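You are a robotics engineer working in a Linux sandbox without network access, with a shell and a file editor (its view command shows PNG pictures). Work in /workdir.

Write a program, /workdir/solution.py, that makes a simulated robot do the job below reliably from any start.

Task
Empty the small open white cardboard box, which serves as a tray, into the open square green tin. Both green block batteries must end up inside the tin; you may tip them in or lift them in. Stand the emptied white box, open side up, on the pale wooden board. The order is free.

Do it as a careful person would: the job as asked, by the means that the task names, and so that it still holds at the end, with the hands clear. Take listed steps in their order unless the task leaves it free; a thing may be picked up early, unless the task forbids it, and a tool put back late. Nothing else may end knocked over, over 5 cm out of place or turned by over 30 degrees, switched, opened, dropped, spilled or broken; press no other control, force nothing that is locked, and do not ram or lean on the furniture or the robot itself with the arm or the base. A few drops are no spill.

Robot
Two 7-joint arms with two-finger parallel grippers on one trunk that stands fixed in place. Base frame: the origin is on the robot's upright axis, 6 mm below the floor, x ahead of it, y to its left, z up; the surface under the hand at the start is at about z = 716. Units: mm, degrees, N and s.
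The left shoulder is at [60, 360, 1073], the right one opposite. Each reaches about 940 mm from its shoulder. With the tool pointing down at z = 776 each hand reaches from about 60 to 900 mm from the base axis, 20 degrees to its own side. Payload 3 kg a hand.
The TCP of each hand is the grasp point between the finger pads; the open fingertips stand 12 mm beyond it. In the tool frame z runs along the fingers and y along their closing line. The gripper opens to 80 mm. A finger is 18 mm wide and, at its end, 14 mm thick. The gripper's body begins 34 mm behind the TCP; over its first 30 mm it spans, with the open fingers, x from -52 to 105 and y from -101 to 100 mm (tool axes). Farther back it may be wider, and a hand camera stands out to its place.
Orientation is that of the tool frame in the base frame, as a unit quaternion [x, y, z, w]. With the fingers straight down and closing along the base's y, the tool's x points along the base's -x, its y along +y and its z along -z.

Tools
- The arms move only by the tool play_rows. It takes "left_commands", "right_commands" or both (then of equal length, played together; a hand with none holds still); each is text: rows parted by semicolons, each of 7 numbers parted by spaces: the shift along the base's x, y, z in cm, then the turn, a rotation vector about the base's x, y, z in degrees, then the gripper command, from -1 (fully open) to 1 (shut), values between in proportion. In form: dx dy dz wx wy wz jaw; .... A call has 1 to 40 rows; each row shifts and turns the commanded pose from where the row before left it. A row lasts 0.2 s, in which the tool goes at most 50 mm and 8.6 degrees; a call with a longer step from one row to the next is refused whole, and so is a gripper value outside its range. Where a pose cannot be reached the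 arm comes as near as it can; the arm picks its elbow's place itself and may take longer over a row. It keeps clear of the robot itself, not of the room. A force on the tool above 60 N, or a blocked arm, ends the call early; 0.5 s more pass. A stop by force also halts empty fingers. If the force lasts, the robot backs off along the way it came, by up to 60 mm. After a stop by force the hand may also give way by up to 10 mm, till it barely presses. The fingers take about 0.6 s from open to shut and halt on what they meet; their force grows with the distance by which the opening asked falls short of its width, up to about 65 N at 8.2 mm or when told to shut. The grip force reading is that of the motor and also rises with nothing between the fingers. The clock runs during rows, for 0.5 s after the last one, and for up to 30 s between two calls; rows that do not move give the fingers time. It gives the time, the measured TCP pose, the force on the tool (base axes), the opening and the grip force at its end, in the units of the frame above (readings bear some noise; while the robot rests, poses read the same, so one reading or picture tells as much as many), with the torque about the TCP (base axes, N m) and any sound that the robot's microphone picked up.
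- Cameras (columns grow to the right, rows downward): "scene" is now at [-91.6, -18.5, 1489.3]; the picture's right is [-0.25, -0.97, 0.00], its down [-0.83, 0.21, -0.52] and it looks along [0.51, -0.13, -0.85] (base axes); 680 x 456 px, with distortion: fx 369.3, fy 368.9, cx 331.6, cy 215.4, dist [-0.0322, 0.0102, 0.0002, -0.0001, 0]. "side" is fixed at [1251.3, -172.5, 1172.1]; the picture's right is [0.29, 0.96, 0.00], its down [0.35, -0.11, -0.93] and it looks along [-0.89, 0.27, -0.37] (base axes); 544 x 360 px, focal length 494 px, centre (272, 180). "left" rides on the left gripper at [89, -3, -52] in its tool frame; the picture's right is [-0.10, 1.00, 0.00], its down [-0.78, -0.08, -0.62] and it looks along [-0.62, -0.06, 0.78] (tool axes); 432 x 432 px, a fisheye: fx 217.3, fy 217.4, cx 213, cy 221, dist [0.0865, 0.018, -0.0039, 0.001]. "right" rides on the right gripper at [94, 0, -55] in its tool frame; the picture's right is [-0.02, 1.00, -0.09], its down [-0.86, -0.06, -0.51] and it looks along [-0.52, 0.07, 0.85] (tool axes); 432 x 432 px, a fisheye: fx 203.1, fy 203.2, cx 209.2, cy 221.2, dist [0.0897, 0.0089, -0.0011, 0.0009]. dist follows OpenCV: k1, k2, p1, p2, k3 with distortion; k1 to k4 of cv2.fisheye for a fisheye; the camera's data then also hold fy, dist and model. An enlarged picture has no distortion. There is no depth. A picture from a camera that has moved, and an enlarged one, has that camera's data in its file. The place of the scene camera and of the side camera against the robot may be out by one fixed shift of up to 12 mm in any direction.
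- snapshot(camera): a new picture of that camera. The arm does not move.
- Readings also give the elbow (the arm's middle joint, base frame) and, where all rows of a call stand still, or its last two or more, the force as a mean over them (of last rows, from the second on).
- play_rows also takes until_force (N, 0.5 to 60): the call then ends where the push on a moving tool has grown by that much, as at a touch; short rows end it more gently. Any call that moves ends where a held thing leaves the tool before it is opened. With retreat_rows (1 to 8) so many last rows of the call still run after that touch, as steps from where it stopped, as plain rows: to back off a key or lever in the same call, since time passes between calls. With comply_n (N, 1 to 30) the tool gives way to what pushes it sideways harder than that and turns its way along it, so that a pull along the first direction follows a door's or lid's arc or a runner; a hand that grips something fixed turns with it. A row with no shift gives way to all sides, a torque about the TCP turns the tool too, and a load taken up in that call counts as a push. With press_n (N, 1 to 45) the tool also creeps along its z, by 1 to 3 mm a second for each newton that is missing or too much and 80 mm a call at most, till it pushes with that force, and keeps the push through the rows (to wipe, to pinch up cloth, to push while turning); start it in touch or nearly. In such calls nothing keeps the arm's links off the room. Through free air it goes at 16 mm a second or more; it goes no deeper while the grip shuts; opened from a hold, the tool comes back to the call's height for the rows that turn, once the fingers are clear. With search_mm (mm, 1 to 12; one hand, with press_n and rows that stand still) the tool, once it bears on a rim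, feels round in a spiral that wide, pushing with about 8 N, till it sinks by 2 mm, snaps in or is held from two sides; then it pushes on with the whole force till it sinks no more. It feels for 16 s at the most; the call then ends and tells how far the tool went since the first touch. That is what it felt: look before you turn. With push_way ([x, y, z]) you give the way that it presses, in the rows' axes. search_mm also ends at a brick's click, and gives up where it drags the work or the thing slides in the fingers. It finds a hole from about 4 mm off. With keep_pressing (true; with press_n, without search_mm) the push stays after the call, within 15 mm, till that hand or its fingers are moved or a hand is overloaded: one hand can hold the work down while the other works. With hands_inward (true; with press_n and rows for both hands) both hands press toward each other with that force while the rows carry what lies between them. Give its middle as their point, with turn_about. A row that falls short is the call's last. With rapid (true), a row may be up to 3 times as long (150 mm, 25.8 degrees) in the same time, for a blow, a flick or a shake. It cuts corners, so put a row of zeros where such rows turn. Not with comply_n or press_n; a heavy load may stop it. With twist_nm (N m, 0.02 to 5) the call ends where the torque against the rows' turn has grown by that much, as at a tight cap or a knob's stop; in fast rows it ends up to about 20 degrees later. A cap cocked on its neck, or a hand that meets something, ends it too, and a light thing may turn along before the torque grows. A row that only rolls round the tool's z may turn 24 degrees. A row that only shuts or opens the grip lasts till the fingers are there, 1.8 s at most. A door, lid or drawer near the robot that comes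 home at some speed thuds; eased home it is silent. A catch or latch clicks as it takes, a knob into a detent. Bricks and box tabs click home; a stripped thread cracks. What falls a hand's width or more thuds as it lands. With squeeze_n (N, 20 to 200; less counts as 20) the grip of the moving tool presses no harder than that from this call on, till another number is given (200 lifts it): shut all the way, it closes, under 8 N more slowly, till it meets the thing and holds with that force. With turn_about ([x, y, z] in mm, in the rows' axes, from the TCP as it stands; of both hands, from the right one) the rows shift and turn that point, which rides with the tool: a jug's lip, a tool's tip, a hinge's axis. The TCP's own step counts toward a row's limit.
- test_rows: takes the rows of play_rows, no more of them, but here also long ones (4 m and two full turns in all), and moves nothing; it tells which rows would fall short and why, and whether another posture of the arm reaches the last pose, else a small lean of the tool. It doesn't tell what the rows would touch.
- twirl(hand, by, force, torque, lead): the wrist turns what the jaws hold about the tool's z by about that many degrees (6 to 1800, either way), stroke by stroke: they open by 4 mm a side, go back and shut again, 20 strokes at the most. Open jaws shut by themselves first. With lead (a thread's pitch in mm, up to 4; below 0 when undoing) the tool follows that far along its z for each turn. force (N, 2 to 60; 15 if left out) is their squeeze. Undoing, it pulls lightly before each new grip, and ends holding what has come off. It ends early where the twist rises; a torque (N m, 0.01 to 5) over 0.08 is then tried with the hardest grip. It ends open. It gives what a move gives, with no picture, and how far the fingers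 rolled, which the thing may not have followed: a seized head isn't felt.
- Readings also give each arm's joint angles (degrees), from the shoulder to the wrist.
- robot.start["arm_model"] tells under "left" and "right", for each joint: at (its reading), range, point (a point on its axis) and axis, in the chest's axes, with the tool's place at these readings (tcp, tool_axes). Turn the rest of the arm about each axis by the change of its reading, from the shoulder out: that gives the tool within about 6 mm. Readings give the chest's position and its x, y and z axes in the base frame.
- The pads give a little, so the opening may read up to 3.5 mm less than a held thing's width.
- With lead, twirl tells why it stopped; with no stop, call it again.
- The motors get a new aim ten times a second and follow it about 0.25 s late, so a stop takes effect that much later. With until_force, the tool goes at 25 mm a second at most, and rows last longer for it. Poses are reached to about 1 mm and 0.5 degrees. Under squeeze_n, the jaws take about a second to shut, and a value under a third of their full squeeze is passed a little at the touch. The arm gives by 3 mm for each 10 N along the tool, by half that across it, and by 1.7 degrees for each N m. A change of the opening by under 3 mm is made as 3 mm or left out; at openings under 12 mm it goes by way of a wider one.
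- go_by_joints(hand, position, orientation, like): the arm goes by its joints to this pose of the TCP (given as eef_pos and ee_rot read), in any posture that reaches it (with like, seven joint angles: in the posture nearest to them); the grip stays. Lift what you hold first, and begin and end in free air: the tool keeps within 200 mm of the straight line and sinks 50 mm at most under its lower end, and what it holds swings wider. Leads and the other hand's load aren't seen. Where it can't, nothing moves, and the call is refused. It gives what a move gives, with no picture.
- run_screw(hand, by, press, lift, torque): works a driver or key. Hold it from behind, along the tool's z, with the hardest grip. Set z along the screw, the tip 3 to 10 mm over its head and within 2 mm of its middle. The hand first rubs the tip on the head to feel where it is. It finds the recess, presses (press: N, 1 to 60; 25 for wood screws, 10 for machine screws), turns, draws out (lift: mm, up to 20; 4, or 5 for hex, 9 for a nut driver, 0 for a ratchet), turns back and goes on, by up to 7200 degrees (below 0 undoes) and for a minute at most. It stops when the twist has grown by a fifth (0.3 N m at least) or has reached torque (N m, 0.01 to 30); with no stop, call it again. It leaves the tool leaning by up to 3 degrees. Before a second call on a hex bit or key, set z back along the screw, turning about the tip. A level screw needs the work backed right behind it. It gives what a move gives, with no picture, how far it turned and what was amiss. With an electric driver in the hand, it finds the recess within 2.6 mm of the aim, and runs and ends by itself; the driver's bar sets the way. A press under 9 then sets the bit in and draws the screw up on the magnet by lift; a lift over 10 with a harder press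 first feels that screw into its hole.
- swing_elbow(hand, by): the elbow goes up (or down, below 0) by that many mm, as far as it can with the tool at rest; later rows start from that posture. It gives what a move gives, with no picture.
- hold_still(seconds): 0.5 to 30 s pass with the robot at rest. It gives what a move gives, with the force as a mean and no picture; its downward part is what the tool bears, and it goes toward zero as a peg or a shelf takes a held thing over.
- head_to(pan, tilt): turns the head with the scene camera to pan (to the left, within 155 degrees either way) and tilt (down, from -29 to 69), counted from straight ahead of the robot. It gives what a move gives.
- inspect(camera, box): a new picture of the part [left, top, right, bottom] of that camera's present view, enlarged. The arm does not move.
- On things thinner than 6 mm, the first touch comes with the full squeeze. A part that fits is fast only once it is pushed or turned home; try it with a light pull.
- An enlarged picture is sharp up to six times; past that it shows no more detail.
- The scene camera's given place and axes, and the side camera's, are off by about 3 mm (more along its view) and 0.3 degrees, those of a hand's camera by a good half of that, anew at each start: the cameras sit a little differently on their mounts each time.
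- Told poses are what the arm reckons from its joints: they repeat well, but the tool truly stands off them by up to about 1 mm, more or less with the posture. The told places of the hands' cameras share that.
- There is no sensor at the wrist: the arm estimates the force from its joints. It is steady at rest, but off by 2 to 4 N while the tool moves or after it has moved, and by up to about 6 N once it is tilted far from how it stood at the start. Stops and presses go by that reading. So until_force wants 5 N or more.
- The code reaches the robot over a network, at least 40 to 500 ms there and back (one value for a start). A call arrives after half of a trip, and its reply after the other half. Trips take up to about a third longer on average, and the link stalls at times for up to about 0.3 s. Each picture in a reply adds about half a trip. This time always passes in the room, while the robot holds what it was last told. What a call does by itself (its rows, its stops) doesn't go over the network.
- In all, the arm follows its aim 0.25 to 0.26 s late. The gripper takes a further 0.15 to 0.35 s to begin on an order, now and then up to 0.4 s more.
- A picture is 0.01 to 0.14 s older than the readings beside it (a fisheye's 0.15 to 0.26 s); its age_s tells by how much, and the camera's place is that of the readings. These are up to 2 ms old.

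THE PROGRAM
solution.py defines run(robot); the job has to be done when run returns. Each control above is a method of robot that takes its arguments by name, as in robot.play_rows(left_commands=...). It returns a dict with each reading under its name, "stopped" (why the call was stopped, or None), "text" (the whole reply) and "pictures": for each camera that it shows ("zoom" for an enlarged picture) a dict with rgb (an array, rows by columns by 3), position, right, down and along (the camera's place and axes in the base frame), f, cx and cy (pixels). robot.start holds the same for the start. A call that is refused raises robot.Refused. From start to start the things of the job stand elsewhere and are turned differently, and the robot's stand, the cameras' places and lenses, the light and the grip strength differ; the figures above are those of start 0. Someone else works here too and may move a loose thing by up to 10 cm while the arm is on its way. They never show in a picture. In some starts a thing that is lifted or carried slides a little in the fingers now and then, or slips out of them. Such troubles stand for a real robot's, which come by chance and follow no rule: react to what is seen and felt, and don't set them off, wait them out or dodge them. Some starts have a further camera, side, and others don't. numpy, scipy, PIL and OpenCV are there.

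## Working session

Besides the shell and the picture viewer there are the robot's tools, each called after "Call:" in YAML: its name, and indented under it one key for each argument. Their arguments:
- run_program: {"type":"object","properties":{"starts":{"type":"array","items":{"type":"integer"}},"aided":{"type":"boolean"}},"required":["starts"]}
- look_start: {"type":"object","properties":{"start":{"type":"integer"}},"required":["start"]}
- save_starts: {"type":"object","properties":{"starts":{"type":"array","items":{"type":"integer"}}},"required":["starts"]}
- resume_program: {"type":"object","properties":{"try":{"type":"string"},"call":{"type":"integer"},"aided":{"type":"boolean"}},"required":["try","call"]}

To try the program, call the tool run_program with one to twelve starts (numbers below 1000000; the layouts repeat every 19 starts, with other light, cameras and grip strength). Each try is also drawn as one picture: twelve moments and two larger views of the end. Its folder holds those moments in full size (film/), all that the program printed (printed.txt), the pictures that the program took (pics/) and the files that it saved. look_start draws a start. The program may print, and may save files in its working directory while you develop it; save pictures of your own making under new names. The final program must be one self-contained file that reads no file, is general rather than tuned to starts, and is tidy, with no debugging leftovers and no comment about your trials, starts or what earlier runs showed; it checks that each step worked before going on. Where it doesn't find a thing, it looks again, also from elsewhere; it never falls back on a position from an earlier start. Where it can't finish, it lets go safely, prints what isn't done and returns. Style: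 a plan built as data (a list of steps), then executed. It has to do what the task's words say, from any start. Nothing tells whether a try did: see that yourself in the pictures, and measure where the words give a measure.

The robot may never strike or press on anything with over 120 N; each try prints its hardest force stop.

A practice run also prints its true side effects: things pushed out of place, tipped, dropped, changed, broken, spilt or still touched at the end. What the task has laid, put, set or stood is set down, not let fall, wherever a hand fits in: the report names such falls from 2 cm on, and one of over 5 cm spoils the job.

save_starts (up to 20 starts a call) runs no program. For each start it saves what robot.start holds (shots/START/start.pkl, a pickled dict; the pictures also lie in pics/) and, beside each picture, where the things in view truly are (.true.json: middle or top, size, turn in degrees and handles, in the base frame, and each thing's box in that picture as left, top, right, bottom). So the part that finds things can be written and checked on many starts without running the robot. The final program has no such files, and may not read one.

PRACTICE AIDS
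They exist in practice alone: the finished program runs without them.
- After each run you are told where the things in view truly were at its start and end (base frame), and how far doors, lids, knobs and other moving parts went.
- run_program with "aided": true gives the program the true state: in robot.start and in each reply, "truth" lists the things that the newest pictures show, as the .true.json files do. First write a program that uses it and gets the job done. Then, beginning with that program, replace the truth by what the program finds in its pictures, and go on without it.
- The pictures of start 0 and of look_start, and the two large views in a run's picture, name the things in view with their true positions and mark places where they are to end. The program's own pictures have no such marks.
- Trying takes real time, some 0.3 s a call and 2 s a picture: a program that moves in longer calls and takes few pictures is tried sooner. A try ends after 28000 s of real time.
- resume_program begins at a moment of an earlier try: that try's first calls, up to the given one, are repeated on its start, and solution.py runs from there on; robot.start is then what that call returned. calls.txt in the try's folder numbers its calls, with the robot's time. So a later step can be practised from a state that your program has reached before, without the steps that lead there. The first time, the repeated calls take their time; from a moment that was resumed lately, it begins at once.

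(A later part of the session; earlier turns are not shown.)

View /workdir/runs/019_start113/film.png

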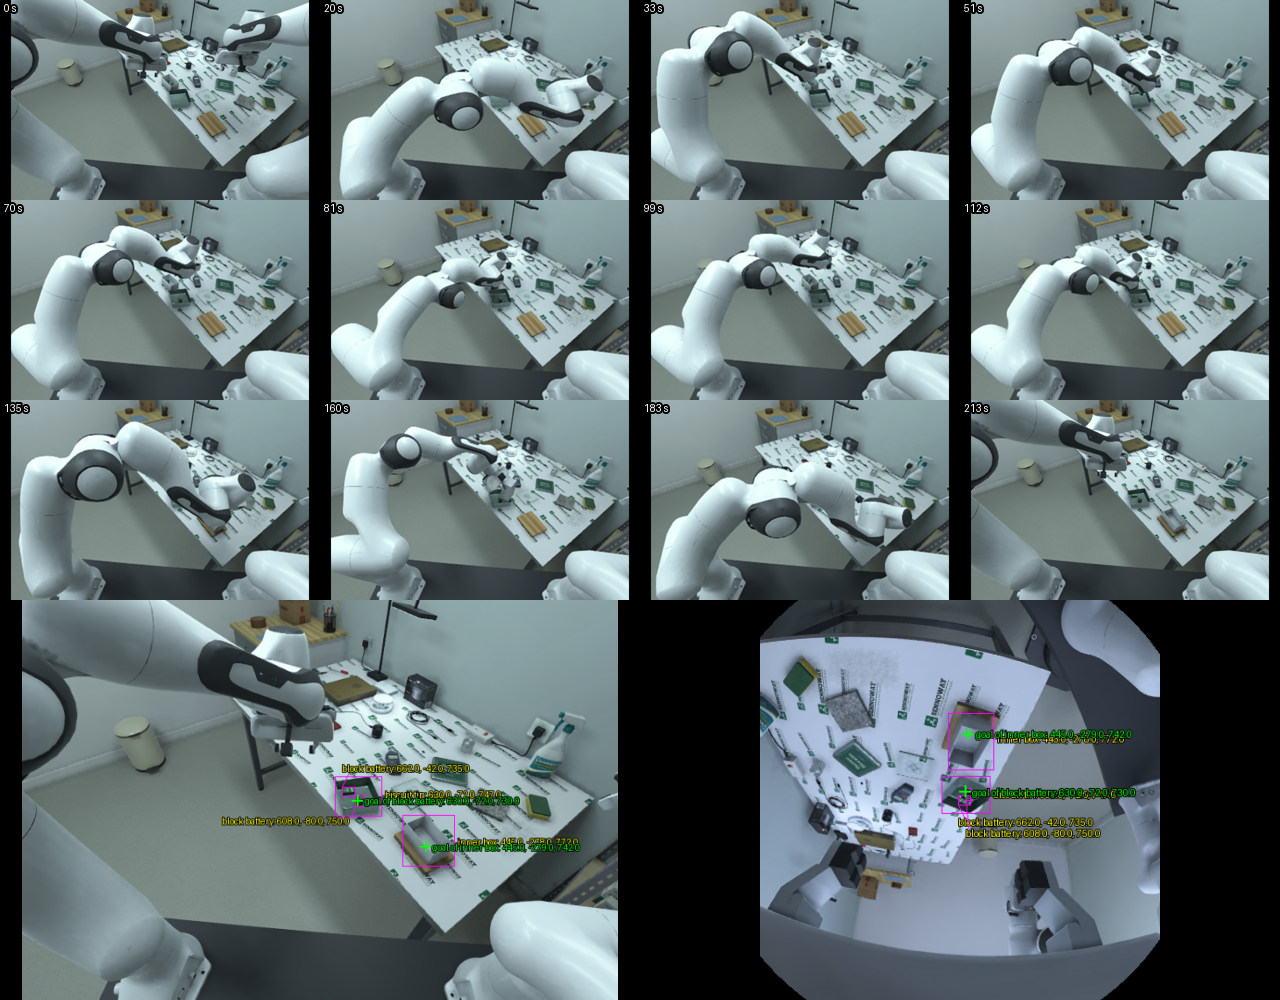

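View /workdir/runs/019_start116/film.png

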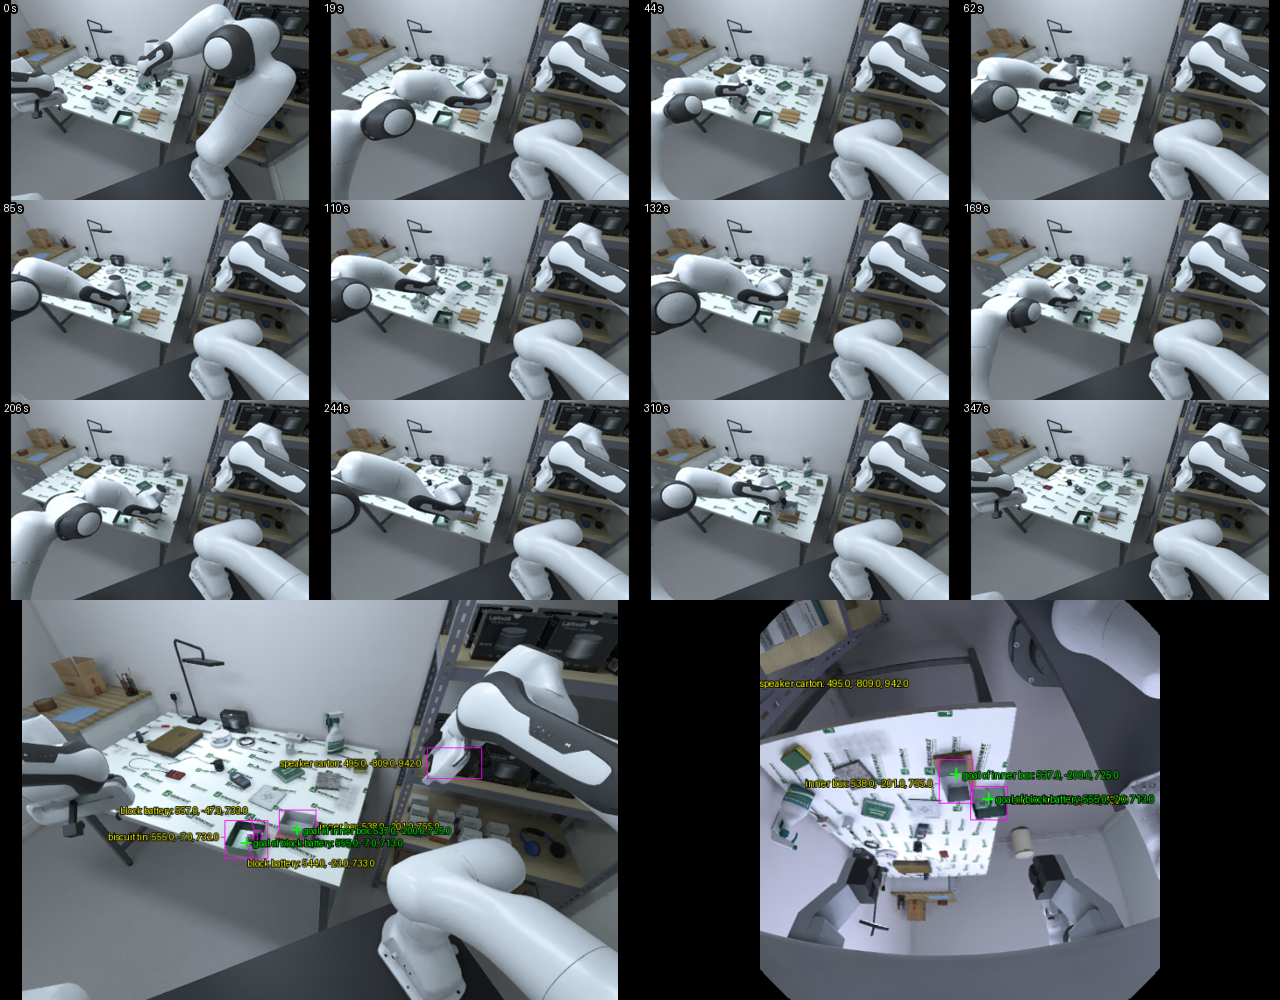

